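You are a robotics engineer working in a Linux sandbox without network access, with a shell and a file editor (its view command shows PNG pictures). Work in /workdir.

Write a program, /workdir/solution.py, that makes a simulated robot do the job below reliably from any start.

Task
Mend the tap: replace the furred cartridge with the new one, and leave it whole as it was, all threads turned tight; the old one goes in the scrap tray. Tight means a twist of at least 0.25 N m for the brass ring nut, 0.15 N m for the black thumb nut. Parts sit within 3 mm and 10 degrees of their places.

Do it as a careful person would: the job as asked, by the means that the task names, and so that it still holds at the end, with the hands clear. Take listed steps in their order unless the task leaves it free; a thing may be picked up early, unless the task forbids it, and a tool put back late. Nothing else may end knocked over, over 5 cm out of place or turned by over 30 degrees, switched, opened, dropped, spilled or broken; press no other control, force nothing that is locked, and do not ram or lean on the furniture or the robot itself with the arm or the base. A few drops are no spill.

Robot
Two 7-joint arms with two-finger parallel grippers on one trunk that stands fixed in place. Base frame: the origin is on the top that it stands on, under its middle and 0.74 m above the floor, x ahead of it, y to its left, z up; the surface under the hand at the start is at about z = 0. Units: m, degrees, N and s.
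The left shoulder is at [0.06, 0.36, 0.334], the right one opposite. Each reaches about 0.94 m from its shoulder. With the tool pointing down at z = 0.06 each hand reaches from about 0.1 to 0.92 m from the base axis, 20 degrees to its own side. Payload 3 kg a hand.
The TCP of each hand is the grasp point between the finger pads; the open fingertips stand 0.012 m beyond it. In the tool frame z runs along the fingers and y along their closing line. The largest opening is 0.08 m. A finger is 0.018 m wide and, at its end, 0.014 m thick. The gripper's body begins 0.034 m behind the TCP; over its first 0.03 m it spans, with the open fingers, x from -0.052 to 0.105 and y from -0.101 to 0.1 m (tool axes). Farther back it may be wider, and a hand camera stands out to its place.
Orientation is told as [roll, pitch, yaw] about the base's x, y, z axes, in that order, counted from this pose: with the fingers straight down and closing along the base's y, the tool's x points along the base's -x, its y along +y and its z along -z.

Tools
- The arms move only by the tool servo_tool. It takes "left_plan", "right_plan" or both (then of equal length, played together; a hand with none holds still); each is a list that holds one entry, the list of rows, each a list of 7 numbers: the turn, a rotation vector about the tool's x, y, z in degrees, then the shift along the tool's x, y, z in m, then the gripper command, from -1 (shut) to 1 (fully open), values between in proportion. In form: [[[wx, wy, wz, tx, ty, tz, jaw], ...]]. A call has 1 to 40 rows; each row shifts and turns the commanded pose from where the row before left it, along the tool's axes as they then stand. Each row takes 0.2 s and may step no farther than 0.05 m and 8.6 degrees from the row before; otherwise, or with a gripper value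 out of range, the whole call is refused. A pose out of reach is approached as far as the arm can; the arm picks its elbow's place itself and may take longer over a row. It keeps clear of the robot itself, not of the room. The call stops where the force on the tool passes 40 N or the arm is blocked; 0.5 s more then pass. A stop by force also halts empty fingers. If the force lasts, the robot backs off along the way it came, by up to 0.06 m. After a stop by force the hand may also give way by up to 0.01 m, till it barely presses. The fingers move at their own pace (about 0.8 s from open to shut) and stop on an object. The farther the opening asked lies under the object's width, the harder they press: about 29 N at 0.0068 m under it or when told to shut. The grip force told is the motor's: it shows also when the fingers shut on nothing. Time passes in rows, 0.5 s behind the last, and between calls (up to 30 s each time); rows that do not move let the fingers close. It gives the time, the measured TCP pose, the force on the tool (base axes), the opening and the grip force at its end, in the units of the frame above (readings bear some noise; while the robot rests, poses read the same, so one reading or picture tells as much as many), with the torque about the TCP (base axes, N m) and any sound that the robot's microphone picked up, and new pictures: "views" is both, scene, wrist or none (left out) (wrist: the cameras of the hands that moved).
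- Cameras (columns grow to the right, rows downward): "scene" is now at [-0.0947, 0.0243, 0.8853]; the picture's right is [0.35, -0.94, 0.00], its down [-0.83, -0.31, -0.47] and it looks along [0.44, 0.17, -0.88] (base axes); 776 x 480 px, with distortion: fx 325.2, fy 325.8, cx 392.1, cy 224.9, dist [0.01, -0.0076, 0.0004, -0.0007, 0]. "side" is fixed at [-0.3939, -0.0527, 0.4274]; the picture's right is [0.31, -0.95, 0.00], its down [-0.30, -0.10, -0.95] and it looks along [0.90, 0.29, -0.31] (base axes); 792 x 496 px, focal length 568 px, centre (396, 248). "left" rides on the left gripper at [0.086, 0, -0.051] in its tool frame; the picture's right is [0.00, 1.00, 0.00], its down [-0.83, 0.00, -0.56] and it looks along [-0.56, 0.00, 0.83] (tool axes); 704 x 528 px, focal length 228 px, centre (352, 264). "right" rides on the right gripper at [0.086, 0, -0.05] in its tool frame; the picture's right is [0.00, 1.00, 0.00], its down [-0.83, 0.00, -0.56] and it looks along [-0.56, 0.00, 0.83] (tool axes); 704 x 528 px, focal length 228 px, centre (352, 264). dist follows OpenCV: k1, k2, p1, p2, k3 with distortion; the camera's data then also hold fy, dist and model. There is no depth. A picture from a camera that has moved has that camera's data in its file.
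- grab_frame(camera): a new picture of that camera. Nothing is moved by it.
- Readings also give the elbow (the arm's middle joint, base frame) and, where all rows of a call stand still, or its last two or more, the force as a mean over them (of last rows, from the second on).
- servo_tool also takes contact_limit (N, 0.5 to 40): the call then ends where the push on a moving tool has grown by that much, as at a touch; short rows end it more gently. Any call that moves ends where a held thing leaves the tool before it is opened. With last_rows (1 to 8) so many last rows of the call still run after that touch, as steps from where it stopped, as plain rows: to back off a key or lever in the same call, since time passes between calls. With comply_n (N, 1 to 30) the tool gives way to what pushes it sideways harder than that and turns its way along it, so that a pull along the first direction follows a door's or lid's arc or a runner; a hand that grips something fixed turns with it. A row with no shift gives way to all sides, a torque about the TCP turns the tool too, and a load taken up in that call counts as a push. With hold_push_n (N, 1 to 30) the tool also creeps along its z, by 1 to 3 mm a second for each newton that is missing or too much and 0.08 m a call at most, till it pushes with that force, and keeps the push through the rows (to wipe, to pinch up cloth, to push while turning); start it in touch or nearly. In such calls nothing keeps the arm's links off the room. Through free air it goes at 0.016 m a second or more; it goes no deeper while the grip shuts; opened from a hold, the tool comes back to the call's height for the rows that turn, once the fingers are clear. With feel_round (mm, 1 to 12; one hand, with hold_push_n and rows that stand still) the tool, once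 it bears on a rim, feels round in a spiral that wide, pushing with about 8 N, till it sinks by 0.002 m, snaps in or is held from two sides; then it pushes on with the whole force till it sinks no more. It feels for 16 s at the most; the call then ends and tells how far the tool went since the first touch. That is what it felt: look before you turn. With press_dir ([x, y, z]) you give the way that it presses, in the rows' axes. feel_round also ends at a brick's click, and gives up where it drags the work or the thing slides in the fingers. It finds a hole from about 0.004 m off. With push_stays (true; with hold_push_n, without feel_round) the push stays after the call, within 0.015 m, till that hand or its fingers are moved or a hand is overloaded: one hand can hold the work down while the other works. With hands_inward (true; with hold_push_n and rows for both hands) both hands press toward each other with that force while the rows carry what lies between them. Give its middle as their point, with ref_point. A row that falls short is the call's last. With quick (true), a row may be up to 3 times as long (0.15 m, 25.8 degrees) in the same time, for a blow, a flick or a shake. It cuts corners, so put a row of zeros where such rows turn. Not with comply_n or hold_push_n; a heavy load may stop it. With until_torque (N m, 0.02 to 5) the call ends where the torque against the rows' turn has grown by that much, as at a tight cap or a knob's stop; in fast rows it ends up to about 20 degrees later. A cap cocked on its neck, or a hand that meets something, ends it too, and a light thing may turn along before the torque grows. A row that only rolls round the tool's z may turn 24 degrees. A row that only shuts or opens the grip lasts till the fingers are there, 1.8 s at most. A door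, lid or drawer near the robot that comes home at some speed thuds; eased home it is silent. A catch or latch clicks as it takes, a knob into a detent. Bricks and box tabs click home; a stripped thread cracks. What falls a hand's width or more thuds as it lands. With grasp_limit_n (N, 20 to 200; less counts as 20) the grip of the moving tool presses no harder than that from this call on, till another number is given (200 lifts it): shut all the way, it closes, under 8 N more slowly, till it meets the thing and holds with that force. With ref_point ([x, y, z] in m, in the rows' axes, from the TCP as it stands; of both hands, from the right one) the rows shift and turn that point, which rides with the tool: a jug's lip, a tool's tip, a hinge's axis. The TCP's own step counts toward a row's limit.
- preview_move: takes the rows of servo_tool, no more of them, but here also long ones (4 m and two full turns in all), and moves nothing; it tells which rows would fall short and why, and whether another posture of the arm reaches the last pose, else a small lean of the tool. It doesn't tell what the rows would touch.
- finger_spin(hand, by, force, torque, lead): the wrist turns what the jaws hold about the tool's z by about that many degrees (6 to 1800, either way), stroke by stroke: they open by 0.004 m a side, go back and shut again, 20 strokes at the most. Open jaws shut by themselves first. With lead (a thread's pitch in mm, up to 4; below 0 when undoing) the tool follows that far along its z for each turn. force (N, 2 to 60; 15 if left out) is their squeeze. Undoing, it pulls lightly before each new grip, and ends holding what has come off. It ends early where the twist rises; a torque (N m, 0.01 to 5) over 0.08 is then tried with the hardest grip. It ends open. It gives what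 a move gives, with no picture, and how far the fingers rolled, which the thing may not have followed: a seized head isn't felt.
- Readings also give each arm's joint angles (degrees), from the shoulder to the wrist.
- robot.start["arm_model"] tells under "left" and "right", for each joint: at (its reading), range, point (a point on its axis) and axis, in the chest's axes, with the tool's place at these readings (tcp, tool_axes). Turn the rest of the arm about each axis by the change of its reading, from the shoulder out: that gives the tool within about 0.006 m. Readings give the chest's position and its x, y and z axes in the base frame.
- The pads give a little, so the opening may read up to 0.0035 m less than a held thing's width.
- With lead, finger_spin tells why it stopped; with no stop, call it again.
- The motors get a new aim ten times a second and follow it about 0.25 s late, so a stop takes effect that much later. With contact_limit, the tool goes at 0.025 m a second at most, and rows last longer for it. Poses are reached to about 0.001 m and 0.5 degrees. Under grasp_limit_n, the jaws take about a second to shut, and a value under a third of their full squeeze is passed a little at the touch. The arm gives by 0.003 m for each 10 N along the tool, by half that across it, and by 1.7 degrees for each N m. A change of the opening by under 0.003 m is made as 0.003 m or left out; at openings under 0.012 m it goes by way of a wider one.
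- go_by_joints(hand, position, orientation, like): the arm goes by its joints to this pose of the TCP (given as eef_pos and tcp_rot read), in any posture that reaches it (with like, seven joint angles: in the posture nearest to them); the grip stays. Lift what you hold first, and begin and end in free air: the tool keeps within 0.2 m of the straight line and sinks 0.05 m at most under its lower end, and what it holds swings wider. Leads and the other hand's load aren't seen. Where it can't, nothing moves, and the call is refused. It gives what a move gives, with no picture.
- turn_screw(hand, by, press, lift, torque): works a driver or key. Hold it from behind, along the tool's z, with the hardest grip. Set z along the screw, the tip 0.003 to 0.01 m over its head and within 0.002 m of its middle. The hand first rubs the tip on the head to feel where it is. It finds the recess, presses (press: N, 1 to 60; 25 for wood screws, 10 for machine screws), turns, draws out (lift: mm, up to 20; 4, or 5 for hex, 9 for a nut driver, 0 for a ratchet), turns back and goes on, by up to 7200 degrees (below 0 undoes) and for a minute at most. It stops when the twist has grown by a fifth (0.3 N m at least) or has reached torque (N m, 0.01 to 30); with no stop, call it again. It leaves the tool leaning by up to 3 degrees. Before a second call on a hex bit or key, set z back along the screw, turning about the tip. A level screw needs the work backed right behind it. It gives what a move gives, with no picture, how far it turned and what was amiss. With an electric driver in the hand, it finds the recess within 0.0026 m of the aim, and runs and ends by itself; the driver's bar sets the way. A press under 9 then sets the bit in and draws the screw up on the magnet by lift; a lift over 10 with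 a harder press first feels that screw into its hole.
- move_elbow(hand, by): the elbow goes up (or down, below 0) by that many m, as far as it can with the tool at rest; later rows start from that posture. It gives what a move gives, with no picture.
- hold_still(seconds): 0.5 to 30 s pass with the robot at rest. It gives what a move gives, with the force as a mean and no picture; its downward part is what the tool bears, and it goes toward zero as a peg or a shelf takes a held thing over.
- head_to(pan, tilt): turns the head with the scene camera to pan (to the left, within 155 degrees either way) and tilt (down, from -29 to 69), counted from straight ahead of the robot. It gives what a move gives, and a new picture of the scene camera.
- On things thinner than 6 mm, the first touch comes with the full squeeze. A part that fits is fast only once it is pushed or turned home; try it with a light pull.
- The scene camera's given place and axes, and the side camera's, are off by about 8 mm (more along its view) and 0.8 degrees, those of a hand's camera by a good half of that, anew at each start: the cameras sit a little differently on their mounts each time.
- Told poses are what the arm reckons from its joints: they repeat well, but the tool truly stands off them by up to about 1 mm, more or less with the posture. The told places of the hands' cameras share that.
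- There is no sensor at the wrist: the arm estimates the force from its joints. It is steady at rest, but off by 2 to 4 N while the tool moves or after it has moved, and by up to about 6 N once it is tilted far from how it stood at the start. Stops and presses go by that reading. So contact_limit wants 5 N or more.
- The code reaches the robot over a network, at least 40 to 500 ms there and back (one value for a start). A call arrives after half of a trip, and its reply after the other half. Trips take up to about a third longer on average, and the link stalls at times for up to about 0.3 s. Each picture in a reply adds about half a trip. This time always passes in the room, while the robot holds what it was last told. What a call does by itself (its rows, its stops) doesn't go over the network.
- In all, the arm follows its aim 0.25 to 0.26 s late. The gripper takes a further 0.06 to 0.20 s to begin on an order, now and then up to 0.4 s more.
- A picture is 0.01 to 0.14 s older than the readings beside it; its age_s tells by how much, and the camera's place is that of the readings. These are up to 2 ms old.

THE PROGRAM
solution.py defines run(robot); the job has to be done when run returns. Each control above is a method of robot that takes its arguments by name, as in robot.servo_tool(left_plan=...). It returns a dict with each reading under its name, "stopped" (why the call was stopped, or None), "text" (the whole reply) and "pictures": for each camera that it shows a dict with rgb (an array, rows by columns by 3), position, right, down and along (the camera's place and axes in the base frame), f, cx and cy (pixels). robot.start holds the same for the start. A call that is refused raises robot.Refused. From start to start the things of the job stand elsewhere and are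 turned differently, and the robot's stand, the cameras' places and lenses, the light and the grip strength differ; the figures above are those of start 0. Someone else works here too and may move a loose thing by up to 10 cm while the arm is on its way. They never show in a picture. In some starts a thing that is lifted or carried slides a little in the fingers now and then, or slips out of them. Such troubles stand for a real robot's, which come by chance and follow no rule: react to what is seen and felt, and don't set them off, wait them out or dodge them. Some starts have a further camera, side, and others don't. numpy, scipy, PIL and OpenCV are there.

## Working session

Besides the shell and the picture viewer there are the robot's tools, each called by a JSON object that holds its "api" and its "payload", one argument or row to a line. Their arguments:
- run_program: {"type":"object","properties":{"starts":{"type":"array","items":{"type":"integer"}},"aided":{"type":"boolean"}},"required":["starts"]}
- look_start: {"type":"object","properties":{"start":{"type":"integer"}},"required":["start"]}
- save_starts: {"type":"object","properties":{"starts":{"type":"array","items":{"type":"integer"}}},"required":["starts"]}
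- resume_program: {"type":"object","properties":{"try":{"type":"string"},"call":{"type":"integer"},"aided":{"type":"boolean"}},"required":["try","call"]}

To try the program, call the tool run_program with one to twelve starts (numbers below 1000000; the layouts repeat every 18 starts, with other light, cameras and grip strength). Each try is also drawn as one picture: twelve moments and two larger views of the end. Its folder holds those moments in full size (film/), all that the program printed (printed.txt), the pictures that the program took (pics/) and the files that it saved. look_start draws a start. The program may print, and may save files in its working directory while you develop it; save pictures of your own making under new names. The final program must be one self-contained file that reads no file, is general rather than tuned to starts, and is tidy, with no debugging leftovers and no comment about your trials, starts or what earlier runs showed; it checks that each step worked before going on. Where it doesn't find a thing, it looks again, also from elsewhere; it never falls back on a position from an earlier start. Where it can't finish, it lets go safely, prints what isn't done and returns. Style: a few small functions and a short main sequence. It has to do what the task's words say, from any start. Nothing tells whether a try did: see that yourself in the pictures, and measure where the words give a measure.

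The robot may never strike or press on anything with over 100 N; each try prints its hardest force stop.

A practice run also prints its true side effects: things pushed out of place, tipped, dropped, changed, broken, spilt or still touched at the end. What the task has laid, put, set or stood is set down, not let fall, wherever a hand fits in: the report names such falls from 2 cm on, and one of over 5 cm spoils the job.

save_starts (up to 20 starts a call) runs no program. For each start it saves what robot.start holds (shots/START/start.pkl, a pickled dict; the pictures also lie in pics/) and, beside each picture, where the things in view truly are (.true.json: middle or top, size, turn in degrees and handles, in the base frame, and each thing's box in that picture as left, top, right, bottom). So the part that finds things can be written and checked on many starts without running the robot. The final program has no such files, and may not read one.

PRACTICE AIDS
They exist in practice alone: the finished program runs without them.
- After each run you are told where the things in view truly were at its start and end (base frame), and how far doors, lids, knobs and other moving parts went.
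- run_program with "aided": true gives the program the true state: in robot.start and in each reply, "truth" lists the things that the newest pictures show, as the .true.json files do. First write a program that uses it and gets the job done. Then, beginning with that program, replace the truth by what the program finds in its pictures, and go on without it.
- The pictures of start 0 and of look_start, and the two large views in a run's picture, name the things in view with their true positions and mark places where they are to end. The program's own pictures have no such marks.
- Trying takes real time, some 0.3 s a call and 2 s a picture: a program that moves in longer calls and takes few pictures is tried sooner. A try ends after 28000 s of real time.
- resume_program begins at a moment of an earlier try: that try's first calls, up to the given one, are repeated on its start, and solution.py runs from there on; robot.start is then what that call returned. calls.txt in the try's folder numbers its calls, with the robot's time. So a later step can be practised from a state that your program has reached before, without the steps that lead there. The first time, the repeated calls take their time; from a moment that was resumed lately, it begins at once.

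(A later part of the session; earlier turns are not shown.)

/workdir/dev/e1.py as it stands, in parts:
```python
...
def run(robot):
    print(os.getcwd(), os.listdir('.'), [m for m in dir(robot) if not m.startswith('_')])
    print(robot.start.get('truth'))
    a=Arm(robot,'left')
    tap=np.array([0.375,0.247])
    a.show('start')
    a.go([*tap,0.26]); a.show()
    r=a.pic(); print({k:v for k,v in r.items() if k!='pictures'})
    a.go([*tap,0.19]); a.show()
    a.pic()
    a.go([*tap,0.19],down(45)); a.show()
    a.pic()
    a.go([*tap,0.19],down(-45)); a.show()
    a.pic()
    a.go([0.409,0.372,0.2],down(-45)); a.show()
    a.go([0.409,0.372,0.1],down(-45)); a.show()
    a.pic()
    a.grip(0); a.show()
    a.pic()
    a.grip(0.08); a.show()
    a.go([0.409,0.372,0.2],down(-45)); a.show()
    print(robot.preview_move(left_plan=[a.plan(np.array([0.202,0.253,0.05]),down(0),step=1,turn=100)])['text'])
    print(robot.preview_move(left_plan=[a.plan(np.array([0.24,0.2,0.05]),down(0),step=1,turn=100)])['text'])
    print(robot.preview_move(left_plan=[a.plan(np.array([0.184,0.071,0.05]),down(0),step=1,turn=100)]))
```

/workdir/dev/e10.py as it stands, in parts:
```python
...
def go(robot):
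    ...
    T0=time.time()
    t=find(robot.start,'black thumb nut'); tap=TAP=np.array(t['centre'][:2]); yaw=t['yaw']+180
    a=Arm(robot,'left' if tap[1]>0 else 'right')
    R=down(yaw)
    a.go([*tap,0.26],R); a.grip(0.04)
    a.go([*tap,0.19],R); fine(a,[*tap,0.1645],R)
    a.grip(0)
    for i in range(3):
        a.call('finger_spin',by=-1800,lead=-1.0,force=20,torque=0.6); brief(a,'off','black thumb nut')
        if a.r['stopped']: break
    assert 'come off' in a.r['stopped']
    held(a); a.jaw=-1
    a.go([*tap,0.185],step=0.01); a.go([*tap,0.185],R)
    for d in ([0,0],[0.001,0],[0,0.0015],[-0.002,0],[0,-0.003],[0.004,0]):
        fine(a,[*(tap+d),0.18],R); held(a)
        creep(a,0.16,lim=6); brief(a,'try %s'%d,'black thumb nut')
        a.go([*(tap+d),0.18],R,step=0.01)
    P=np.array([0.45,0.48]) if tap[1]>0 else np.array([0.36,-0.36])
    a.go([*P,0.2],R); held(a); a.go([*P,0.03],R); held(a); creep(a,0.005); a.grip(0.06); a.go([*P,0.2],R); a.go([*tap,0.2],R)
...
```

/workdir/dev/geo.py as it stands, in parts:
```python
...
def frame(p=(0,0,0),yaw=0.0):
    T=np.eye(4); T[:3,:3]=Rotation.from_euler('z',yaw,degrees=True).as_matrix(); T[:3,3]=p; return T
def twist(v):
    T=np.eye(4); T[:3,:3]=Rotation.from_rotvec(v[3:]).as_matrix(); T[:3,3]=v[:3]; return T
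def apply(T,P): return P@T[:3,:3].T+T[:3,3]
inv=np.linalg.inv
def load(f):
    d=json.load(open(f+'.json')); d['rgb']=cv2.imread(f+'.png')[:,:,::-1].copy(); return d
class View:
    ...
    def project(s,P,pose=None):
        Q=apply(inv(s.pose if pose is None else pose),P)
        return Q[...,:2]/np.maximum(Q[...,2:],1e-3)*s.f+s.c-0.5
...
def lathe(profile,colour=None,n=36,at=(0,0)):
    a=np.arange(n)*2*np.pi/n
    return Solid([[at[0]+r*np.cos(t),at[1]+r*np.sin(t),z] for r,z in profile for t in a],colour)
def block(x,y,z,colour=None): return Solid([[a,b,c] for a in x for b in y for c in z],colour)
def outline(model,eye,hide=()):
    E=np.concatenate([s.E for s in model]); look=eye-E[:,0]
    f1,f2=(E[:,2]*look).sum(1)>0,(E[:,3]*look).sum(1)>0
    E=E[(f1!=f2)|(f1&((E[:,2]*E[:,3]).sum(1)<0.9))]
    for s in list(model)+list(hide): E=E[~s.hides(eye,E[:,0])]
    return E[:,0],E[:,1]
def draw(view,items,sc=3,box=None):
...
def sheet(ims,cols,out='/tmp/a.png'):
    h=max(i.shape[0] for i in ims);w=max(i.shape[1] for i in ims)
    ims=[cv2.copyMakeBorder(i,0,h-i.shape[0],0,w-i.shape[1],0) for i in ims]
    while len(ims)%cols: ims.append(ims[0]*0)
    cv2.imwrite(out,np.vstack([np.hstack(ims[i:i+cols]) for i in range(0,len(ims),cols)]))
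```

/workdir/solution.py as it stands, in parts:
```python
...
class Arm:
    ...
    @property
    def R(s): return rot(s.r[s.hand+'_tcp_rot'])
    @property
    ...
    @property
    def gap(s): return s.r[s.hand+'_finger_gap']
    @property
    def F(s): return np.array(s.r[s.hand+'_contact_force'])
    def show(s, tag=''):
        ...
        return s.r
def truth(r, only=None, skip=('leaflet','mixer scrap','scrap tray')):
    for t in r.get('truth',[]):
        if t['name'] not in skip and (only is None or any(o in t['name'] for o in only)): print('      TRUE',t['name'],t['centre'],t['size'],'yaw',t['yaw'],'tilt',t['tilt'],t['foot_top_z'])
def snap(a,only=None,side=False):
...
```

```bash
cd /workdir; cat >> dev/geo.py <<'E'
def match(view,model,T,reach,hide=()):
    P,D=outline(model,apply(inv(T),view.pose[:3,3]),hide)
    uv=view.project(apply(T,P)); d=view.project(apply(T,P+D*1e-4))-uv
    n=d[:,::-1]*[1,-1]/np.linalg.norm(d,axis=1,keepdims=True)
    ok=(uv>4).all(1)&(uv<[view.img.shape[1]-5,455]).all(1); P,uv,n=P[ok],uv[ok],n[ok]
    if not len(P): return P,uv,n,np.zeros(0),np.zeros(0)
    off=np.arange(-reach-1,reach+1.1,0.5); at=(uv[:,None]+off[:,None]*n[:,None]).astype(np.float32)
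    t=(n[:,None,::-1]*[1,-1]).astype(np.float32)
    c=sum(cv2.remap(view.img,at+k*t,None,cv2.INTER_CUBIC) for k in(-1,0,1))/3
    g=np.linalg.norm(c[:,2:]-c[:,:-2],axis=2); off=off[2:-2]; a,b,c=g[:,:-2],g[:,1:-1],g[:,2:]
    merit=np.where((b>=a)&(b>c),np.minimum(b,0.25),0)*np.exp(-(off/reach)**2)
    i=np.arange(len(P)); k=merit.argmax(1); a,b,c=a[i,k],b[i,k],c[i,k]
    shift=off[k]+0.25*np.clip((a-c)/np.minimum(a-2*b+c,-1e-6),-1,1)
    return P,uv+shift[:,None]*n,n,np.where(merit[i,k]>0,np.clip(b/0.15-0.2,0,1),0),shift
def fit(items,x0,place,prior,reaches=(8,5,3,2)):
    # items: (view, model); place(x,i)->(T,cam mount)
    x=np.array(x0,float)
    for reach in reaches:
        M=[]
        for i,(v,m) in enumerate(items):
            T,C=place(x,i); v.pose=v.told@C; M.append(match(v,m,T,reach))
        def res(y):
            r=[(y-x0)/prior*0.5]
            for i,((v,m),(P,uv,n,w,_)) in enumerate(zip(items,M)):
                T,C=place(y,i); r.append(((v.project(apply(T,P),v.told@C)-uv)*n).sum(1)*w)
            return np.concatenate(r)
        x=least_squares(res,x,x_scale=prior,loss='cauchy',f_scale=reach/5).x
    for i,(v,m) in enumerate(items): v.pose=v.told@place(x,i)[1]
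    return x,[float(((np.abs(m[4])<1)*m[3]).mean().round(2)) for m in M]
E
cat > dev/m2.py <<'E'
import sys; sys.path.insert(0,'/workdir/dev')
from geo import *
R='/workdir/runs/'
plate=[block((-.06,.06),(-.05,.05),(0,.018)),lathe([(.0275,.018),(.0275,.098)]),block((0,.14),(-.012,.012),(.048,.063))]
cover=[lathe([(.0275,.098),(.0275,.122),(.0235,.126)]),lathe([(.0125,.1255),(.0125,.1261)])]
lever=[lathe([(.019,.129),(.019,.147),(.016,.15)]),block((0,.08),(-.008,.008),(.137,.145))]
knob=[lathe([(.0125,.15),(.0125,.167)])]
F=[('002_start0/pics/002',3),('002_start0/pics/004',3),('002_start0/pics/007',3),('002_start0/pics/009',3),('002_start0/pics/013',3),('004_start0/pics/063',1),('005_start0/pics/082',0),('005_start0/pics/101',0),('005_start0/pics/113',0),('006_start0/pics/141',0),('007_start0/pics/159',0),('007_start0/pics/163',0),('007_start0/pics/181',0)]
items=[(View(load(R+f+'_left')),plate+sum([cover,lever,knob][:k],[])) for f,k in F]
x,q=fit(items,[0,0,0,0,0,0,0,0,0],lambda x,i:(frame([.375+x[6],.247+x[7],0],-135+x[8]),twist(x[:6])),np.array([.004]*3+[.008]*3+[.01,.01,5]))
print(x.round(4),q)
T=frame([.375+x[6],.247+x[7],0],-135+x[8])
sheet([draw(items[i][0],[(items[i][1],T)],3,b) for i,b in [(1,(170,110,450,350)),(3,(170,130,450,350)),(2,(220,100,500,340)),(9,(140,130,450,350))]],2)
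E
python3 dev/m2.py
```

```text
[-1.700e-03  8.000e-04 -5.000e-04 -2.700e-03  1.900e-03 -1.120e-02
  1.000e-04  6.000e-04  7.051e-01] [0.6200000047683716, 0.47999998927116394, 0.5400000214576721, 0.5099999904632568, 0.49000000953674316, 0.5600000023841858, 0.6800000071525574, 0.5699999928474426, 0.6899999976158142, 0.5, 0.6899999976158142, 0.5, 0.6899999976158142]
```

View /tmp/a.png

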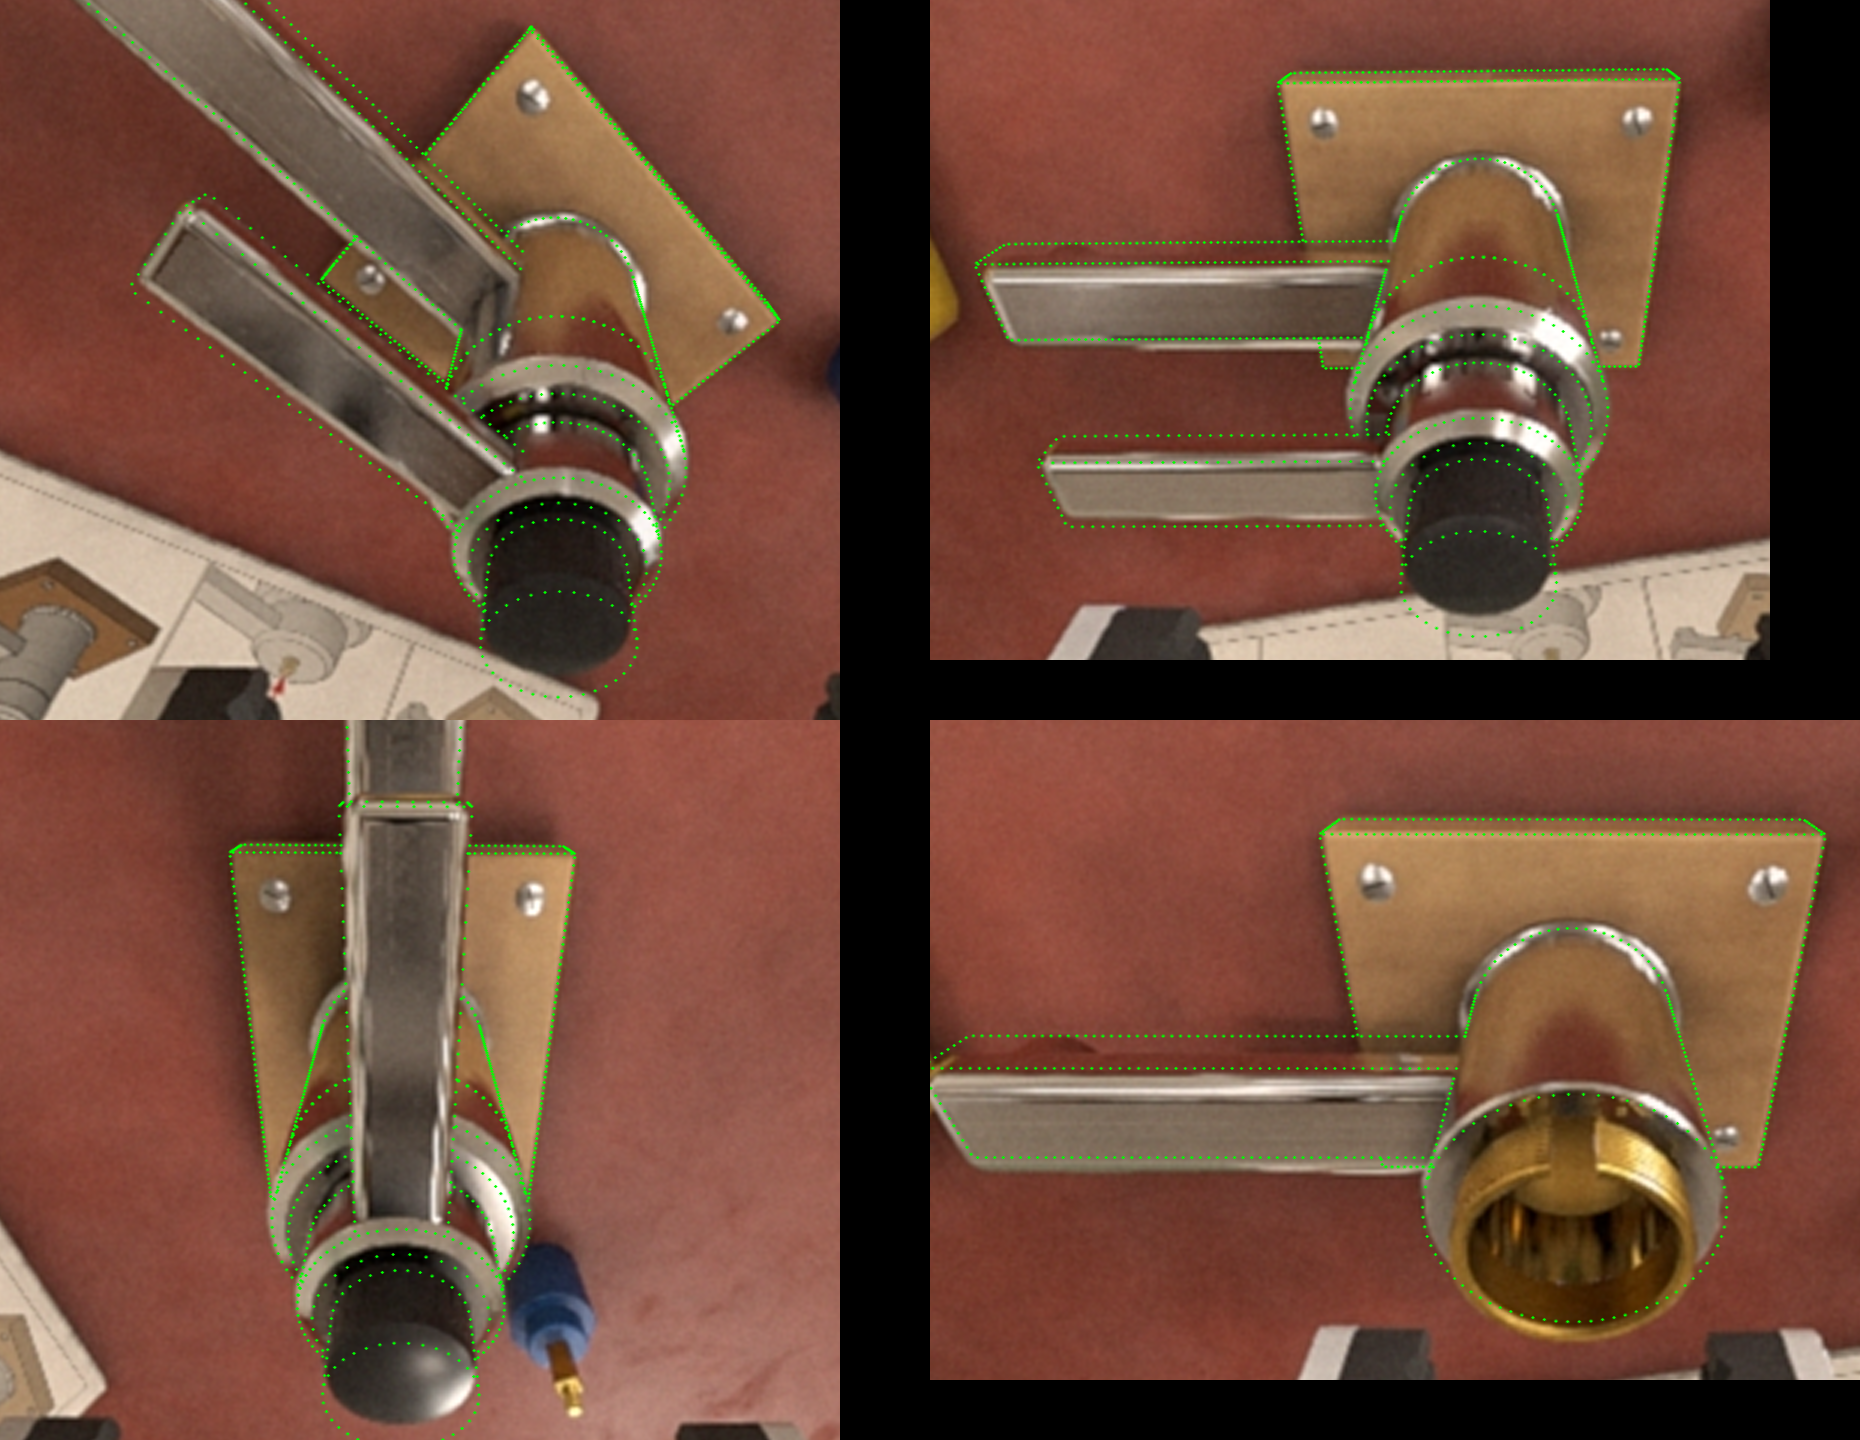

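```bash
mkdir -p /workdir/src; cd /workdir/src; cat > a_geometry.py <<'E'
"""Mend the tap: strip it, swap the cartridge and build it up again."""
import cv2
import numpy as np
from numpy.linalg import inv, norm
from scipy.optimize import least_squares
from scipy.spatial import ConvexHull
from scipy.spatial.transform import Rotation

DOWN = np.diag([-1.0, 1.0, -1.0, 1.0])


class Retry(Exception):
    """A step went wrong in a way that another go may mend."""


class GiveUp(Exception):
    """The job can't be finished."""


# ---------------------------------------------------------------- geometry

def pose(at=(0, 0, 0), yaw=0.0, pitch=0.0, roll=0.0):
    result = np.eye(4)
    result[:3, :3] = Rotation.from_euler("xyz", [roll, pitch, yaw], degrees=True).as_matrix()
    result[:3, 3] = at
    return result


def twist(shift, turn):
    result = np.eye(4)
    result[:3, :3] = cv2.Rodrigues(np.asarray(turn, float))[0]
    result[:3, 3] = shift
    return result


def turn_of(transform):
    return Rotation.from_matrix(transform[:3, :3]).as_rotvec()


def apply(transform, points):
    return points @ transform[:3, :3].T + transform[:3, 3]


def raised(transform, by):
    return twist((0, 0, by), (0, 0, 0)) @ transform


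def heading(vector):
    return np.degrees(np.arctan2(vector[1], vector[0]))


def between(start, goal, share):
    step = inv(start) @ goal
    return start @ twist(step[:3, 3] * share, turn_of(step) * share)


def box_distance(points, low, high):
    """How near the points come to a box."""
    return norm(np.maximum(np.maximum(low - points, points - high), 0), axis=1).min()


class Solid:
    """A convex piece of a thing, with sample points on its edges and faces."""

    def __init__(self, corners_mm, colour=None):
        corners = np.array(corners_mm, float) / 1000
        hull = ConvexHull(corners)
        normals = hull.equations[:, :3]
        spacing = max(0.002, np.ptp(corners, axis=0).max() / 50)
        edges, skin = [], []
        for face, (triangle, neighbours) in enumerate(zip(hull.simplices, hull.neighbors)):
            for opposite, other in enumerate(neighbours):
                if other > face and normals[face] @ normals[other] < 0.9999:
                    a, b = corners[np.delete(triangle, opposite)]
                    count = max(1, round(norm(b - a) / spacing))
                    edges += [[a + (b - a) * (k + 0.5) / count, (b - a) / norm(b - a),
                               normals[face], normals[other]] for k in range(count)]
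            a, b, c = corners[triangle]
            count = int(max(norm(b - a), norm(c - a)) / spacing / 1.5) + 1
            skin += [[a + ((b - a) * i + (c - a) * j) / count, normals[face]]
                     for i in range(count + 1) for j in range(count + 1 - i)]
        skin = np.array(skin)
        spread = np.unique(np.round(skin[:, 0] / spacing / 2), axis=0, return_index=True)[1]
        self.corners, self.colour = corners, colour
        self.planes = np.unique(hull.equations.round(7), axis=0)
        self.edges, self.skin = np.array(edges), skin[spread]

    def hides(self, eye, points):
        room = -(self.planes[:, :3] @ eye + self.planes[:, 3]) - 0.0003
        rate = (points - eye) @ self.planes[:, :3].T + 1e-12
        return np.where(rate < 0, room / rate, 0).max(1) < np.where(rate > 0, room / rate, 1).min(1).clip(max=1)


def lathe(profile, colour=None):
    angles = np.radians(np.arange(0, 360, 10))
    return Solid([(r * np.cos(a), r * np.sin(a), z) for r, z in profile for a in angles], colour)


def block(xs, ys, zs, colour=None):
    return Solid([(x, y, z) for x in xs for y in ys for z in zs], colour)
E
cat > b_things.py <<'E'


# ------------------------------------------------------------------ things

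class Thing:
    def __init__(self, name, solids):
        self.name, self.solids, self.pose = name, solids, None
        self.points = np.concatenate([solid.skin[:, 0] for solid in solids])
        self.low, self.high = self.points.min(0), self.points.max(0)


class Part(Thing):
    """A part of the tap. Its origin is the middle of its foot.

    seat: height of the foot on the tap; hold: height of the TCP over the foot;
    width: what the jaws take; sides: tool headings that fit it (any, if it is round).
    """

    def __init__(self, name, solids, seat, hold, width, sides=None, pitch=0.0, torque=0.0):
        super().__init__(name, solids)
        self.seat, self.hold, self.width, self.sides = seat, hold, width, sides
        self.pitch, self.torque = pitch, torque


def cartridge(name, body, lug, stem):
    solids = [lathe([(17.5, 0), (17.5, 38)], body), lathe([(12, 38), (12, 49)], body),
              block((-2.5, 2.5), (-20.5, -16), (14, 32), lug), block((-4.5, 4.5), (-4.5, 4.5), (49, 69), stem),
              lathe([(3, 69), (3, 79)], stem)]
    return Part(name, solids, seat=0.078, hold=0.063, width=0.009, sides=(90, 0, 180, 270))


class Scene:
    def __init__(self):
        self.tap = Thing("tap", [block((-60, 60), (-50, 50), (0, 18), "wood"), lathe([(27.5, 18), (27.5, 98)]),
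                                 block((0, 140), (-12, 12), (48, 63)), lathe([(20, 98), (20, 112)], "brass")])
        self.tray = Thing("scrap tray", [block((-60, 60), (-50, 50), (0, 30), "yellow")])
        self.leaflet = Thing("leaflet", [Solid([(x, y, z) for x in (-210, 210)
                                                for y, z in ((-96, 0), (38, 265), (96, 0))], "white")])
        self.knob = Part("black thumb nut", [lathe([(12.5, 0), (12.5, 15), (6, 17)], "black")],
                         seat=0.150, hold=0.0145, width=0.024, pitch=1.0, torque=0.3)
        self.lever = Part("mixer lever", [lathe([(19, 0), (19, 18), (16, 21)]), block((0, 80), (-8, 8), (8, 16))],
                          seat=0.129, hold=0.014, width=0.038, sides=(180, 0))
        self.cover = Part("chrome cover", [lathe([(27.5, 0), (27.5, 24), (23.5, 28)])],
                          seat=0.098, hold=0.0265, width=0.055)
        self.ring = Part("brass ring nut", [lathe([(24, 0), (24, 17)], "brass")],
                         seat=0.102, hold=0.017, width=0.048, pitch=1.5, torque=0.45)
        self.old = cartridge("furred cartridge", "beige", "beige", None)
        self.new = cartridge("cartridge", "blue", "white", "brass")
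        self.parts = [self.knob, self.lever, self.cover, self.ring, self.old, self.new]
        self.things = [self.tap, self.tray, self.leaflet] + self.parts

    def seat(self, part, turn=0.0):
        return self.tap.pose @ pose((0, 0, part.seat), turn)

    def on_tap(self, part):
        at = part.pose[:3, 3] - self.tap.pose[:3, 3]
        return norm(at[:2]) < 0.025 and at[2] > 0.06

    def obstacles(self, without=None):
        return np.concatenate([apply(thing.pose, thing.points) for thing in self.things
                               if thing.pose is not None and thing is not without])
E
cat > c_arm.py <<'E'


# --------------------------------------------------------------------- arm

class Arm:
    """One arm: its readings, its kinematics and its moves."""

    LIMIT_MARGIN = np.array([20, 10, 0, 1.3, 20, 15, 12])

    def __init__(self, robot, hand):
        self.robot, self.hand, self.reply = robot, hand, robot.start
        self.model = {key: np.array(value) for key, value in robot.start["arm_model"][hand].items()}
        self.chest, self.home = np.eye(4), np.eye(4)
        self.chest[:3] = np.c_[np.transpose(robot.start["chest axes"]), robot.start["chest position"]]
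        self.home[:3] = np.c_[self.model["tool_axes"].T, self.model["tcp"]]
        self.shoulder = apply(self.chest, self.model["point"][0])
        self.jaw, self.load, self.grasp = 1.0, None, None

    def read(self, name):
        return np.array(self.reply[f"{self.hand}_{name}"])

    @property
    def pose(self):
        return pose(self.read("eef_pos"), *self.read("tcp_rot")[::-1]) @ DOWN

    def forward(self, joints):
        """The tool's pose, and each joint's place and axis."""
        link, places, axes = self.chest, [], []
        for point, axis, angle in zip(self.model["point"], self.model["axis"], np.radians(joints - self.model["at"])):
            places.append(apply(link, point))
            axes.append(link[:3, :3] @ axis)
            step = twist(point, axis * angle)
            step[:3, 3] -= step[:3, :3] @ point
            link = link @ step
        return link @ self.home, np.array(places), np.array(axes)

    def solve(self, goal):
        """Joint angles for a pose with the elbow straight up, or None if it is near a limit."""
        side = self.model["axis"][0, 2]
        bearing = heading(goal[:3, 3] - 0.2 * goal[:3, 2] - self.shoulder)
        joints = np.array([side * bearing, 0, 0, 140, 0, 40, side * (bearing - heading(goal[:3, 1]) + 90)])
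        for _ in range(25):
            tool, places, axes = self.forward(joints)
            error = np.r_[goal[:3, 3] - tool[:3, 3], turn_of(goal @ inv(tool))]
            if norm(error) < 2e-4:
                low, high = self.model["range"].T
                joints[6] = (joints[6] - low[6]) % 360 + low[6]
                return joints if (np.minimum(joints - low, high - joints) > self.LIMIT_MARGIN).all() else None
            jacobian = np.c_[np.cross(axes, tool[:3, 3] - places), axes].T * [1, 1, 0, 1, 1, 1, 1]
            step = jacobian.T @ np.linalg.solve(jacobian @ jacobian.T + 1e-4 * np.eye(6), error)
            joints = joints + np.degrees(step) / max(1, abs(step).max() / 0.4)
        return None

    def clearance(self, joints, points, gap):
        """How near the fingers, the gripper, the wrist and the load come to the points."""
        tool, places, _ = self.forward(joints)
        local = apply(inv(tool), points)
        gaps = [box_distance(abs(local * [1, 1, 0]) + local * [0, 0, 1],
                             np.array([0, gap / 2, -0.034]), np.array([0.01, gap / 2 + 0.018, 0.012])),
                box_distance(local, np.array([-0.052, -0.101, -0.1]), np.array([0.105, 0.101, -0.034]))]
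        for centre in (places[6], places[5], (places[5] + places[6]) / 2, 0.7 * places[5] + 0.3 * places[3]):
            gaps.append(norm(points - centre, axis=1).min() - 0.07)
        if self.load:
            gaps.append(box_distance(apply(inv(self.grasp), local), self.load.low, self.load.high))
        return min(gaps)

    def call(self, tool, **options):
        self.reply = getattr(self.robot, tool)(**options)
        if self.load and ("left the tool" in (self.reply["stopped"] or "") or self.read("finger_gap") < 0.004):
            name, self.load = self.load.name, None
            raise Retry(f"the {name} slipped out")
        return self.reply["stopped"]

    def follow(self, path, **options):
        """Run through the poses, one a row; tell why it stopped, if it did."""
        steps = [inv(a) @ b for a, b in zip([self.pose] + path, path)]
        rows = [[*np.degrees(turn_of(step)).tolist(), *step[:3, 3].tolist(), self.jaw] for step in steps]
        for first in range(0, len(rows), 40):
            stopped = self.call("servo_tool", views="none", **{f"{self.hand}_plan": [rows[first:first + 40]]}, **options)
            if stopped:
                return stopped
        return None

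    def move(self, goal, step=0.015, **options):
        start = self.pose
        rows = int(max(norm(goal[:3, 3] - start[:3, 3]) / step, norm(turn_of(inv(start) @ goal)) / 0.1)) + 1
        return self.follow([between(start, goal, (k + 1) / rows) for k in range(rows)], **options)

    def settle(self, goal):
        """Go the last few millimetres to a pose as exactly as the joints allow."""
        for _ in range(4):
            error = inv(self.pose) @ goal
            if norm(error[:3, 3]) < 0.0005 and norm(turn_of(error)) < 0.01:
                return
            self.move(goal)

    def creep(self, goal, force=7):
        """Go slowly toward a pose till something is touched; tell how far short it ended."""
        self.move(goal, step=0.005, contact_limit=force)
        return norm(goal[:3, 3] - self.pose[:3, 3])

    def jaws(self, gap):
        self.jaw = float(np.clip(gap / 0.04 - 1, -1, 1))
        self.follow([self.pose])

    def route(self, goal, points):
        """Poses that lead up, across and down to the goal clear of the points, or None."""
        start, now = self.pose, self.read("joint angles")
        for height in np.arange(max(start[2, 3], goal[2, 3]), 0.46, 0.025):
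            stations = [self.solve(raised(end, height - end[2, 3])) for end in (start, goal)]
            if stations[1] is None:
                continue
            if stations[0] is None:
                stations[0] = now
            rows = int(abs(stations[1] - stations[0]).max() / 4.5) + 3
            shares = (1 - np.cos(np.linspace(0, np.pi, rows + 1))) / 2
            across = [stations[0] + (stations[1] - stations[0]) * share for share in shares]
            gap = float(self.read("finger_gap"))
            if all(self.clearance(joints, points, gap) > 0.014 for joints in across):
                return [self.forward(joints)[0] for joints in across]
        return None

    def travel(self, goal, points):
        path = self.route(goal, points)
        if path is None:
            raise GiveUp("no free way for the hand")
        fine = [path[0]]
        for end in path[1:]:
            begin = fine[-1]
            rows = int(max(norm(end[:3, 3] - begin[:3, 3]) / 0.04, norm(turn_of(inv(begin) @ end)) / 0.14)) + 1
            fine += [between(begin, end, (k + 1) / rows) for k in range(rows)]
        stopped = None
        if norm(path[0][:3, 3] - self.pose[:3, 3]) > 0.002:
            stopped = self.move(path[0])
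        stopped = stopped or self.follow(fine) or self.move(goal)
        if stopped or norm(goal[:3, 3] - self.pose[:3, 3]) > 0.01:
            raise GiveUp(f"the hand was held up on its way ({stopped})")
        self.settle(goal)
E
cd /workdir; cat src/a_geometry.py src/b_things.py src/c_arm.py > /tmp/m.py; cat >> /tmp/m.py <<'E'
import pickle,time,types
st=pickle.load(open('/workdir/shots/3/start.pkl','rb')); print([k for k in st if 'chest' in k])
t=time.time(); S=Scene(); print(time.time()-t,[(x.name,len(x.points)) for x in S.things])
for hand,tap in (('right',(.318,-.191)),('left',(.375,.247))):
    a=Arm(types.SimpleNamespace(start=st),hand)
    for yaw in (0,45,135,-135,-45):
        t=time.time(); q=a.solve(pose((*tap,0.125),yaw)@DOWN); print(hand,yaw,None if q is None else q.round(1),round(time.time()-t,4))
for yaw,tilt in ((-37,30),(-37,35),(-37,40),(0,40),(-80,45),(143,-35),(143,-40),(8,50)):
    q=a.solve(pose((.202,.253,0.063),yaw,tilt)@DOWN); print(yaw,tilt,None if q is None else q.round(1))
E
python3 /tmp/m.py
```

```text
['chest position', 'chest axes']
1.001652717590332 [('tap', 3373), ('scrap tray', 1522), ('leaflet', 1406), ('black thumb nut', 162), ('mixer lever', 547), ('chrome cover', 666), ('brass ring nut', 418), ('furred cartridge', 670), ('cartridge', 670)]
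right 0 [ 33.2 -13.7   0.  172.6   0.   21.1  33.2] 0.0022
right 45 [ 33.2 -13.7   0.  172.6   0.   21.1 -11.8] 0.0013
right 135 [  33.2  -13.7    0.   172.6    0.    21.1 -101.8] 0.0013
right -135 [  33.2  -13.7    0.   172.7    0.    21.1 -191.8] 0.0012
right -45 [ 33.2 -13.7   0.  172.6   0.   21.1  78.2] 0.0012
left 0 [ 19.7  -9.4   0.  168.   -0.   21.4  19.7] 0.0013
left 45 [ 19.7  -9.4   0.  168.   -0.   21.4  64.7] 0.0012
left 135 None 0.0012
left -135 [  19.7   -9.4    0.   168.    -0.    21.4 -115.3] 0.0012
left -45 [ 19.7  -9.4   0.  168.   -0.   21.4 -25.3] 0.0012
-37 30 None
-37 35 [ 37.    0.2   0.  170.9  -0.   43.9   0. ]
-37 40 [ 37.    3.5   0.  167.5  -0.   49.    0. ]
0 40 [ 25.6   2.3   0.  169.7  22.2  47.4   4.7]
-80 45 [ 51.9   5.2   0.  167.3 -25.1  51.7  -4.5]
143 -35 [  37.     0.2    0.   170.9   -0.    43.9 -180. ]
143 -40 [  37.     3.5    0.   167.5    0.    49.  -180. ]
8 50 [ 19.7   8.5   0.  164.4  25.3  56.3   3.9]
```

```bash
cd /workdir/src; python3 - <<'E'
s=open('c_arm.py').read()
s=s.replace('''    LIMIT_MARGIN = np.array([20, 10, 0, 1.3, 20, 15, 12])

''','')
s=s.replace('''        """Joint angles for a pose with the elbow straight up, or None if it is near a limit."""''','''        """Joint angles for a pose with the elbow straight up, or None."""''')
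s=s.replace('''                low, high = self.model["range"].T
                joints[6] = (joints[6] - low[6]) % 360 + low[6]
                return joints if (np.minimum(joints - low, high - joints) > self.LIMIT_MARGIN).all() else None
''','''                middle = self.model["range"][6].mean()
                joints[6] = (joints[6] - middle + 180) % 360 + middle - 180
                return joints
''')
s=s.replace('''    def clearance(self''','''    def strain(self, goal, elbow_room=2.5):
        """A cost for a pose that grows toward the wrist's limits; infinite out of reach."""
        joints = self.solve(goal)
        if joints is None:
            return np.inf
        low, high = self.model["range"].T
        room = np.minimum(joints - low, high - joints)
        if (room < [20, 10, 0, elbow_room, 20, 15, 12]).any() or joints[3] < 35:
            return np.inf
        return max(0.0, 60 - room[6]) / 30

    def clearance(self''')
s=s.replace('''            if stations[1] is None:
                continue
            if stations[0] is None:
                stations[0] = now
''','''            if stations[0] is None or stations[1] is None:
                continue
            stations[0][6] += 360 * round((now[6] - stations[0][6]) / 360)
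''')
open('c_arm.py','w').write(s)
E
cat > /workdir/dev/collect.py <<'E'


import json, time
LOG = []
def note(tag, arm):
    r, h = arm.reply, arm.hand
    heard = [l for l in r['text'].split('\n') if l.startswith(('heard', 'fingers rolled'))]
    print('%-22s' % tag, 't%4.0f' % r['t'], np.round(arm.pose[:3, 3] * 1000, 1), 'y%4.0f' % r[h + '_tcp_rot'][2], 'F', r[h + '_contact_force'], 'gap', r[h + '_finger_gap'], 'q', np.round(arm.read('joint angles')).astype(int), (r['stopped'] or '')[-60:], heard, flush=True)

class Job:
    def __init__(self, robot):
        self.robot, self.scene = robot, Scene()
        S = self.scene; T = {t['name']: t for t in robot.start['truth']}
        k = T['black thumb nut']
        S.tap.pose = pose((*k['centre'][:2], 0), k['yaw'])
        S.tray.pose = pose((*T['mixer scrap']['top'][:2], 0), T['mixer scrap']['yaw'])
        S.leaflet.pose = pose((*T['leaflet']['centre'][:2], 0), T['leaflet']['yaw'])
        for p in S.parts[:5]: p.pose = S.seat(p)
        self.arm = Arm(robot, 'left' if k['centre'][1] > 0 else 'right')
        self.update(S.new, T['cartridge'])
        self.n = 0
    def update(self, part, t):
        if t['tilt'] > 12: raise GiveUp(f"{part.name} tilted {t}")
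        off = {'cartridge': (0, .0015, 0), 'furred cartridge': (0, .0015, 0), 'mixer lever': (-.0305, 0, 0)}.get(part.name, (0, 0, 0))
        new = pose((*t['centre'][:2], t['foot_top_z'][0] if t['foot_top_z'][0] > .002 else 0), t['yaw']) @ pose(off)
        if part.pose is not None and norm(new[:3, 3] - part.pose[:3, 3]) > .005: print('MOVED', part.name, part.pose[:3, 3], new[:3, 3])
        part.pose = new
    def snap(self, tag, part=None):
        r = self.robot.grab_frame(camera=self.arm.hand)
        pic = r['pictures'][self.arm.hand]; self.n += 1
        name = 'v%03d_%s' % (self.n, tag.replace(' ', '_'))
        cv2.imwrite(name + '.png', pic['rgb'][:, :, ::-1])
        json.dump({**{k: np.asarray(v).tolist() for k, v in pic.items() if k != 'rgb'}, 'tool': self.arm.pose.tolist(), 'gap': float(self.arm.read('finger_gap')), 'truth': r['truth'], 'load': self.arm.load and self.arm.load.name, 'grasp': self.arm.grasp.tolist() if self.arm.load else None}, open(name + '.json', 'w'))
        for t in r['truth']:
            if part and t['name'] == part.name: return t
    def tour(self, tag, at, looks):
        arm = self.arm; b = heading(at - arm.shoulder); s = arm.model['axis'][0, 2]
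        for z, d in looks:
            goal = pose((*at[:2], z), b + s * d) @ DOWN
            if arm.strain(goal, 0.5) < 9 and arm.clearance(arm.solve(goal), self.scene.obstacles(), .08) > .015:
                arm.travel(goal, self.scene.obstacles()); self.snap(tag)
    def options(self, part, at, yaw, tilts=(0,)):
        for tilt in tilts:
            for side in part.sides or range(0, 360, 20):
                yield side, tilt, pose(at + [0, 0, part.hold], yaw + side, tilt) @ DOWN
    def free(self, goal, points, gap, margin):
        return all((q := self.arm.solve(raised(goal, up))) is not None and self.arm.clearance(q, points, gap) > margin for up in (0, .04, .08))
    def turn_cost(self, goal):
        return abs(self.arm.solve(goal)[6] - self.arm.read('joint angles')[6]) / 200
    def take(self, part):
        S, arm = self.scene, self.arm
        gap = min(.08, part.width + .026); pts = S.obstacles(part); cands = []
        for side, tilt, goal in self.options(part, part.pose[:3, 3], heading(part.pose[:3, 0]), (0, 15, -15, 30, -30, 40, -40, 48) if part.hold > .05 else (0,)):
            c = arm.strain(goal)
            if c < 9 and self.free(goal, pts, gap, .006):
                c += self.turn_cost(goal) + (5 + abs(tilt) / 20 if tilt else 0) + (min(4, arm.strain(S.seat(part) @ pose((0, 0, part.hold), side) @ DOWN, .5)) + 1.5 * (side != part.sides[0]) if part.sides else 0)
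                cands.append((c, side, tilt, goal))
        if not cands: raise GiveUp('no grasp for ' + part.name)
        c, side, tilt, goal = min(cands, key=lambda c: c[0]); print('grasp', part.name, side, tilt, round(c, 2))
        arm.jaws(gap); arm.travel(raised(goal, max(.05, .12 - goal[2, 3])), S.obstacles())
        before = part.pose; self.update(part, self.snap('hover ' + part.name, part))
        if norm(before[:3, 3] - part.pose[:3, 3]) > .01: raise Retry('moved')
        goal = pose(part.pose[:3, 3] + [0, 0, part.hold], heading(part.pose[:3, 0]) + side if part.sides else heading(goal[:3, 1]) - 90, tilt) @ DOWN
        self.close_on(part, goal)
        self.lift(part, .12 - goal[2, 3])
        return tilt == 0 and (not part.sides or arm.strain(S.seat(part) @ inv(arm.grasp), .5) < 9)
    def close_on(self, part, goal):
        arm = self.arm
        arm.settle(raised(goal, arm.pose[2, 3] - goal[2, 3]))
        short = arm.creep(goal); note('down', arm)
        if short > .004: raise GiveUp('blocked')
        arm.settle(goal); self.snap('open ' + part.name); arm.jaws(0); note('grip ' + part.name, arm)
        if abs(arm.read('finger_gap') - part.width) > .004: raise GiveUp('bad grip')
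    def lift(self, part, by):
        arm = self.arm
        arm.load, arm.grasp, part.pose = part, inv(arm.pose) @ part.pose, None
        self.snap('shut ' + part.name)
        arm.move(raised(arm.pose, max(by, .03)), step=.008); note('lifted', arm); self.snap('held ' + part.name)
    def spot_for(self, part):
        S, arm = self.scene, self.arm; pts = S.obstacles(); b = heading(S.tap.pose[:3, 3] - arm.shoulder)
        grid = [arm.shoulder * [1, 1, 0] + r * np.array([np.cos(a), np.sin(a), 0]) for r in np.arange(.38, .63, .02) for a in np.radians(np.arange(b - 60, b + 60, 3))]
        for at in sorted(grid, key=lambda g: norm(g - S.tap.pose[:3, 3])):
            if norm((pts - at)[:, :2], axis=1).min() < .07 + (.04 if part is S.lever else 0) or abs(at[1]) > .5: continue
            c = [(arm.strain(g) + self.turn_cost(g), i, g) for i, yaw in enumerate(range(0, 360, 20)) if arm.strain(g := pose(at, yaw) @ inv(arm.grasp)) < 1 and self.free(g, pts, .08, .025)]
            if len(c) >= 3: return min(c)[2]
        raise GiveUp('no spot')
    def put(self, part, goal):
        S, arm = self.scene, self.arm
        arm.travel(raised(goal, .09), S.obstacles()); self.snap('held ' + part.name)
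        arm.creep(raised(goal, -.0015)); note('put', arm); self.snap('held ' + part.name)
        self.release(part, .12 - goal[2, 3])
        self.update(part, self.snap('left ' + part.name, part))
    def release(self, part, up):
        arm = self.arm
        part.pose, arm.load = arm.pose @ arm.grasp, None
        arm.jaws(min(.08, part.width + .02)); self.snap('open ' + part.name); arm.move(raised(arm.pose, max(up, .05)))
    def spin(self, part, way):
        S, arm = self.scene, self.arm; turned = 0
        for _ in range(9):
            foot = part.seat + (turned if way < 0 else 1300 - turned) / 360 * part.pitch / 1000
            if turned:
                arm.settle(pose((*S.tap.pose[:2, 3], max(foot + part.hold, .1245 + .0012 * (way > 0)) if part is S.knob or way > 0 else .1245), heading(arm.pose[:3, 1]) - 90) @ DOWN)
            by = 120 if way > 0 and not turned else 400
            stopped = arm.call('finger_spin', hand=arm.hand, by=way * by, lead=way * part.pitch, force=20, torque=part.torque if way > 0 else 1.0); note('spin', arm)
            turned += by; arm.jaw = float(arm.read('finger_gap')) / .04 - 1
            t = self.snap('spin ' + part.name, part); print('    ', t and (t['centre'], t['yaw'], t['tilt']))
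            if stopped: return stopped
    def remove(self, part):
        S, arm = self.scene, self.arm
        side = 180 if part is not S.old else 90
        goal = pose((*S.tap.pose[:2, 3], max(part.seat + part.hold, .1245)), heading(S.tap.pose[:3, 0]) + side) @ DOWN
        arm.jaws(min(.08, part.width + .022)); arm.travel(raised(goal, .2 - goal[2, 3]), S.obstacles()); self.snap('hover ' + part.name)
        self.close_on(part, goal)
        if part.pitch:
            stopped = self.spin(part, -1)
            if 'come off' not in (stopped or ''): raise GiveUp('not off')
            arm.jaw = -1.0; self.update(part, self.snap('shut ' + part.name, part))
            part.pose[:2, 3] = arm.pose[:2, 3]
        self.lift(part, .172 - part.pose[2, 3] if part is not S.old else .05)
        if part is S.old:
            c = [(arm.strain(g) + self.turn_cost(g), i, g) for i, yaw in enumerate(range(0, 360, 20)) if arm.strain(g := S.tray.pose @ pose((0, 0, .004), yaw) @ inv(arm.grasp), 1) < 9]
            self.put(part, min(c)[2])
        else:
            self.put(part, self.spot_for(part))
    def mount(self, part):
        S, arm = self.scene, self.arm
        while not self.take(part): self.put(part, self.spot_for(part))
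        c = [(arm.strain(g, .5) + self.turn_cost(g), i, g) for i, yaw in enumerate([0] if part.sides else range(0, 360, 20)) if arm.strain(g := S.seat(part, yaw) @ inv(arm.grasp), .5) < 9]
        goal = min(c)[2]; top = .112 if part is S.new else .157
        arm.travel(raised(goal, top + .016 - part.seat), S.obstacles()); self.snap('held ' + part.name)
        rest = {1.0: .0035, 1.5: .0055, 0: .0015 * (part is S.cover)}[part.pitch]
        for _ in range(4):
            arm.creep(pose((*arm.pose[:2, 3] if _ else goal[:2, 3], goal[2, 3] + rest - .003), heading(goal[:3, 1]) - 90) @ DOWN); note('mount +%.1f' % (1000 * (arm.pose[2, 3] - goal[2, 3])), arm)
            if arm.pose[2, 3] < goal[2, 3] + rest + .0018: break
            arm.follow([arm.pose] * 4, hold_push_n=8, feel_round=3); note('feel +%.1f' % (1000 * (arm.pose[2, 3] - goal[2, 3])), arm)
        self.snap('held ' + part.name)
        if part.pitch:
            part.pose, arm.load = S.seat(part), None
            self.spin(part, 1); arm.move(raised(arm.pose, .2 - arm.pose[2, 3]))
        else:
            arm.creep(raised(arm.pose, -.006), 18 if part is not S.lever else 8); note('press +%.1f' % (1000 * (arm.pose[2, 3] - goal[2, 3])), arm)
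            self.release(part, .2 - arm.pose[2, 3])
        t = self.snap('left ' + part.name, part); print('    mounted', t); self.update(part, t)
    def again(self, step, part):
        for _ in range(3):
            try: return step(part)
            except Retry as why:
                print('RETRY', why); note('retry', self.arm)
                if part.pose is None:
                    self.arm.move(raised(self.arm.pose, .25 - self.arm.pose[2, 3])); self.arm.jaws(.08)
                    self.snap('lost ' + part.name); self.robot.grab_frame(camera='scene')
                    self.tour('lost ' + part.name, self.scene.tap.pose[:3, 3], [(.28, 0), (.28, 120)])
                    t = self.snap('lost ' + part.name, part); print('   lost at', t)
                    if not t: raise GiveUp('unseen')
                    self.update(part, t)
                    if step == self.remove and not self.scene.on_tap(part): return

def run(robot):
    job = Job(robot); S = job.scene; tap = S.tap.pose[:3, 3]
    try:
        job.tour('tap', tap, [(.3, -60), (.2, -80), (.2, 0), (.3, 30), (.2, 90), (.3, 120), (.2, 170)])
        for part in S.parts[:5]:
            job.again(job.remove, part)
            job.tour('around ' + part.name, part.pose[:3, 3], [(part.high[2] + .035, d) for d in (-40, 60, 160)])
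            job.tour('tap', tap, [(.19, -60), (.19, 50), (.19, 160)])
        for part in [S.new] + S.parts[3::-1]:
            if part is S.new: job.tour('around ' + part.name, part.pose[:3, 3], [(.19, d) for d in (-40, 60, 160)])
            job.again(job.mount, part)
        job.tour('tap', tap, [(.2, 0), (.2, 120)])
        print('done')
    except GiveUp as why:
        print('GIVE UP', why); note('end', job.arm); job.snap('end')
    print('.' * 1500)
E
cd /workdir; cat src/a_geometry.py src/b_things.py src/c_arm.py dev/collect.py > solution.py; python3 -c "import ast;ast.parse(open('solution.py').read())"
cat > dev/fake.py <<'E'
"""Kinematic stand-in for the robot, to catch plain bugs before a real try."""
import sys,pickle,json,os,numpy as np
sys.path.insert(0,'/workdir'); import solution as X
class Fake:
    class Refused(Exception): pass
    def __init__(s,n):
        s.start=pickle.load(open(f'/workdir/shots/{n}/start.pkl','rb')); T={}
        for c in ('scene','side','left','right'):
            for t in json.load(open(f'/workdir/shots/{n}/pics/000_{c}.true.json'))['things']: T[t['name']]=t
        s.start['truth']=list(T.values()); s.r=dict(s.start); s.arms={h:X.Arm(s,h) for h in('left','right')}; s.T={h:a.pose for h,a in s.arms.items()}; s.width=None; s.spun=0
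    def out(s,h,stopped=None):
        T=s.T[h]; s.r=dict(s.r); s.r[h+'_eef_pos']=T[:3,3].tolist(); s.r[h+'_tcp_rot']=X.Rotation.from_matrix((T@X.DOWN)[:3,:3]).as_euler('xyz',degrees=True).tolist()
        s.r[h+'_joint angles']=s.arms[h].solve(T).tolist(); s.r['stopped']=stopped; s.r['text']=''; return s.r
    def servo_tool(s,**k):
        h='left' if 'left_plan' in k else 'right'; rows=k[h+'_plan'][0]; assert 1<=len(rows)<=40
        for r in rows:
            assert np.linalg.norm(r[:3])<=8.6 and np.linalg.norm(r[3:6])<=.05,r
            s.T[h]=s.T[h]@X.twist(r[3:6],np.radians(r[:3])); s.r['t']+=.2
            q=s.arms[h].solve(s.T[h]); 
            if q is None or q[3]>173: print('!!! limit',q)
        s.r['t']+=.7; s.r[h+'_finger_gap']=(r[6]+1)*.04 if r[6]>-1 else s.width()
        return s.out(h)
    def finger_spin(s,hand,by,**k):
        s.spun+=abs(by); end=s.spun>1200
        if end: s.spun=0
        return s.out(hand,('come off' if by<0 else 'torque asked') if end else None)
E
cat > /tmp/t.py <<'E'
import sys; sys.path.insert(0,'/workdir/dev')
from fake import *
import time,io,contextlib
for n in map(int,sys.argv[1:]):
    f=Fake(n); cur={}
    def snap(self,tag,part=None):
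        cur['job']=self
        for p in self.scene.parts:
            if tag.endswith(' '+p.name) and tag.split(' ',1)[1]==p.name: cur['p']=p
        return {'centre':0,'yaw':0,'tilt':0}
    X.Job.snap=snap; old=X.Job.update; X.Job.update=lambda self,p,t,old=old: old(self,p,t) if p.pose is None else None
    f.width=lambda:cur['p'].width
    o=io.StringIO(); t=time.time()
    with contextlib.redirect_stdout(o): X.run(f)
    X.Job.update=old
    print(n,round(time.time()-t),f.r['t'],[l for l in o.getvalue().split('\n') if l.startswith(('grasp cart','GIVE','done','!!!'))][:6],[l[29:46] for l in o.getvalue().split('\n') if l.startswith('put')])
E
python3 /tmp/t.py 0 1 2 3 4 5 6 7 8 9 10 11 12 13 14 15 16 17
```

```text
Traceback (most recent call last):
  File "<string>", line 1, in <module>
    import ast;ast.parse(open('solution.py').read())
               ~~~~~~~~~^^^^^^^^^^^^^^^^^^^^^^^^^^^^
SyntaxError: invalid syntax
Traceback (most recent call last):
  File "/tmp/t.py", line 2, in <module>
    from fake import *
  File "/workdir/dev/fake.py", line 3, in <module>
    sys.path.insert(0,'/workdir'); import solution as X
                                   ^^^^^^^^^^^^^^^^^^^^
  File "/workdir/solution.py", line 440
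    arm.creep(pose((*arm.pose[:2, 3] if _ else goal[:2, 3], goal[2, 3] + rest - .003), heading(goal[:3, 1]) - 90) @ DOWN); note('mount +%.1f' % (1000 * (arm.pose[2, 3] - goal[2, 3])), arm)
                                     ^^
SyntaxError: invalid syntax
```

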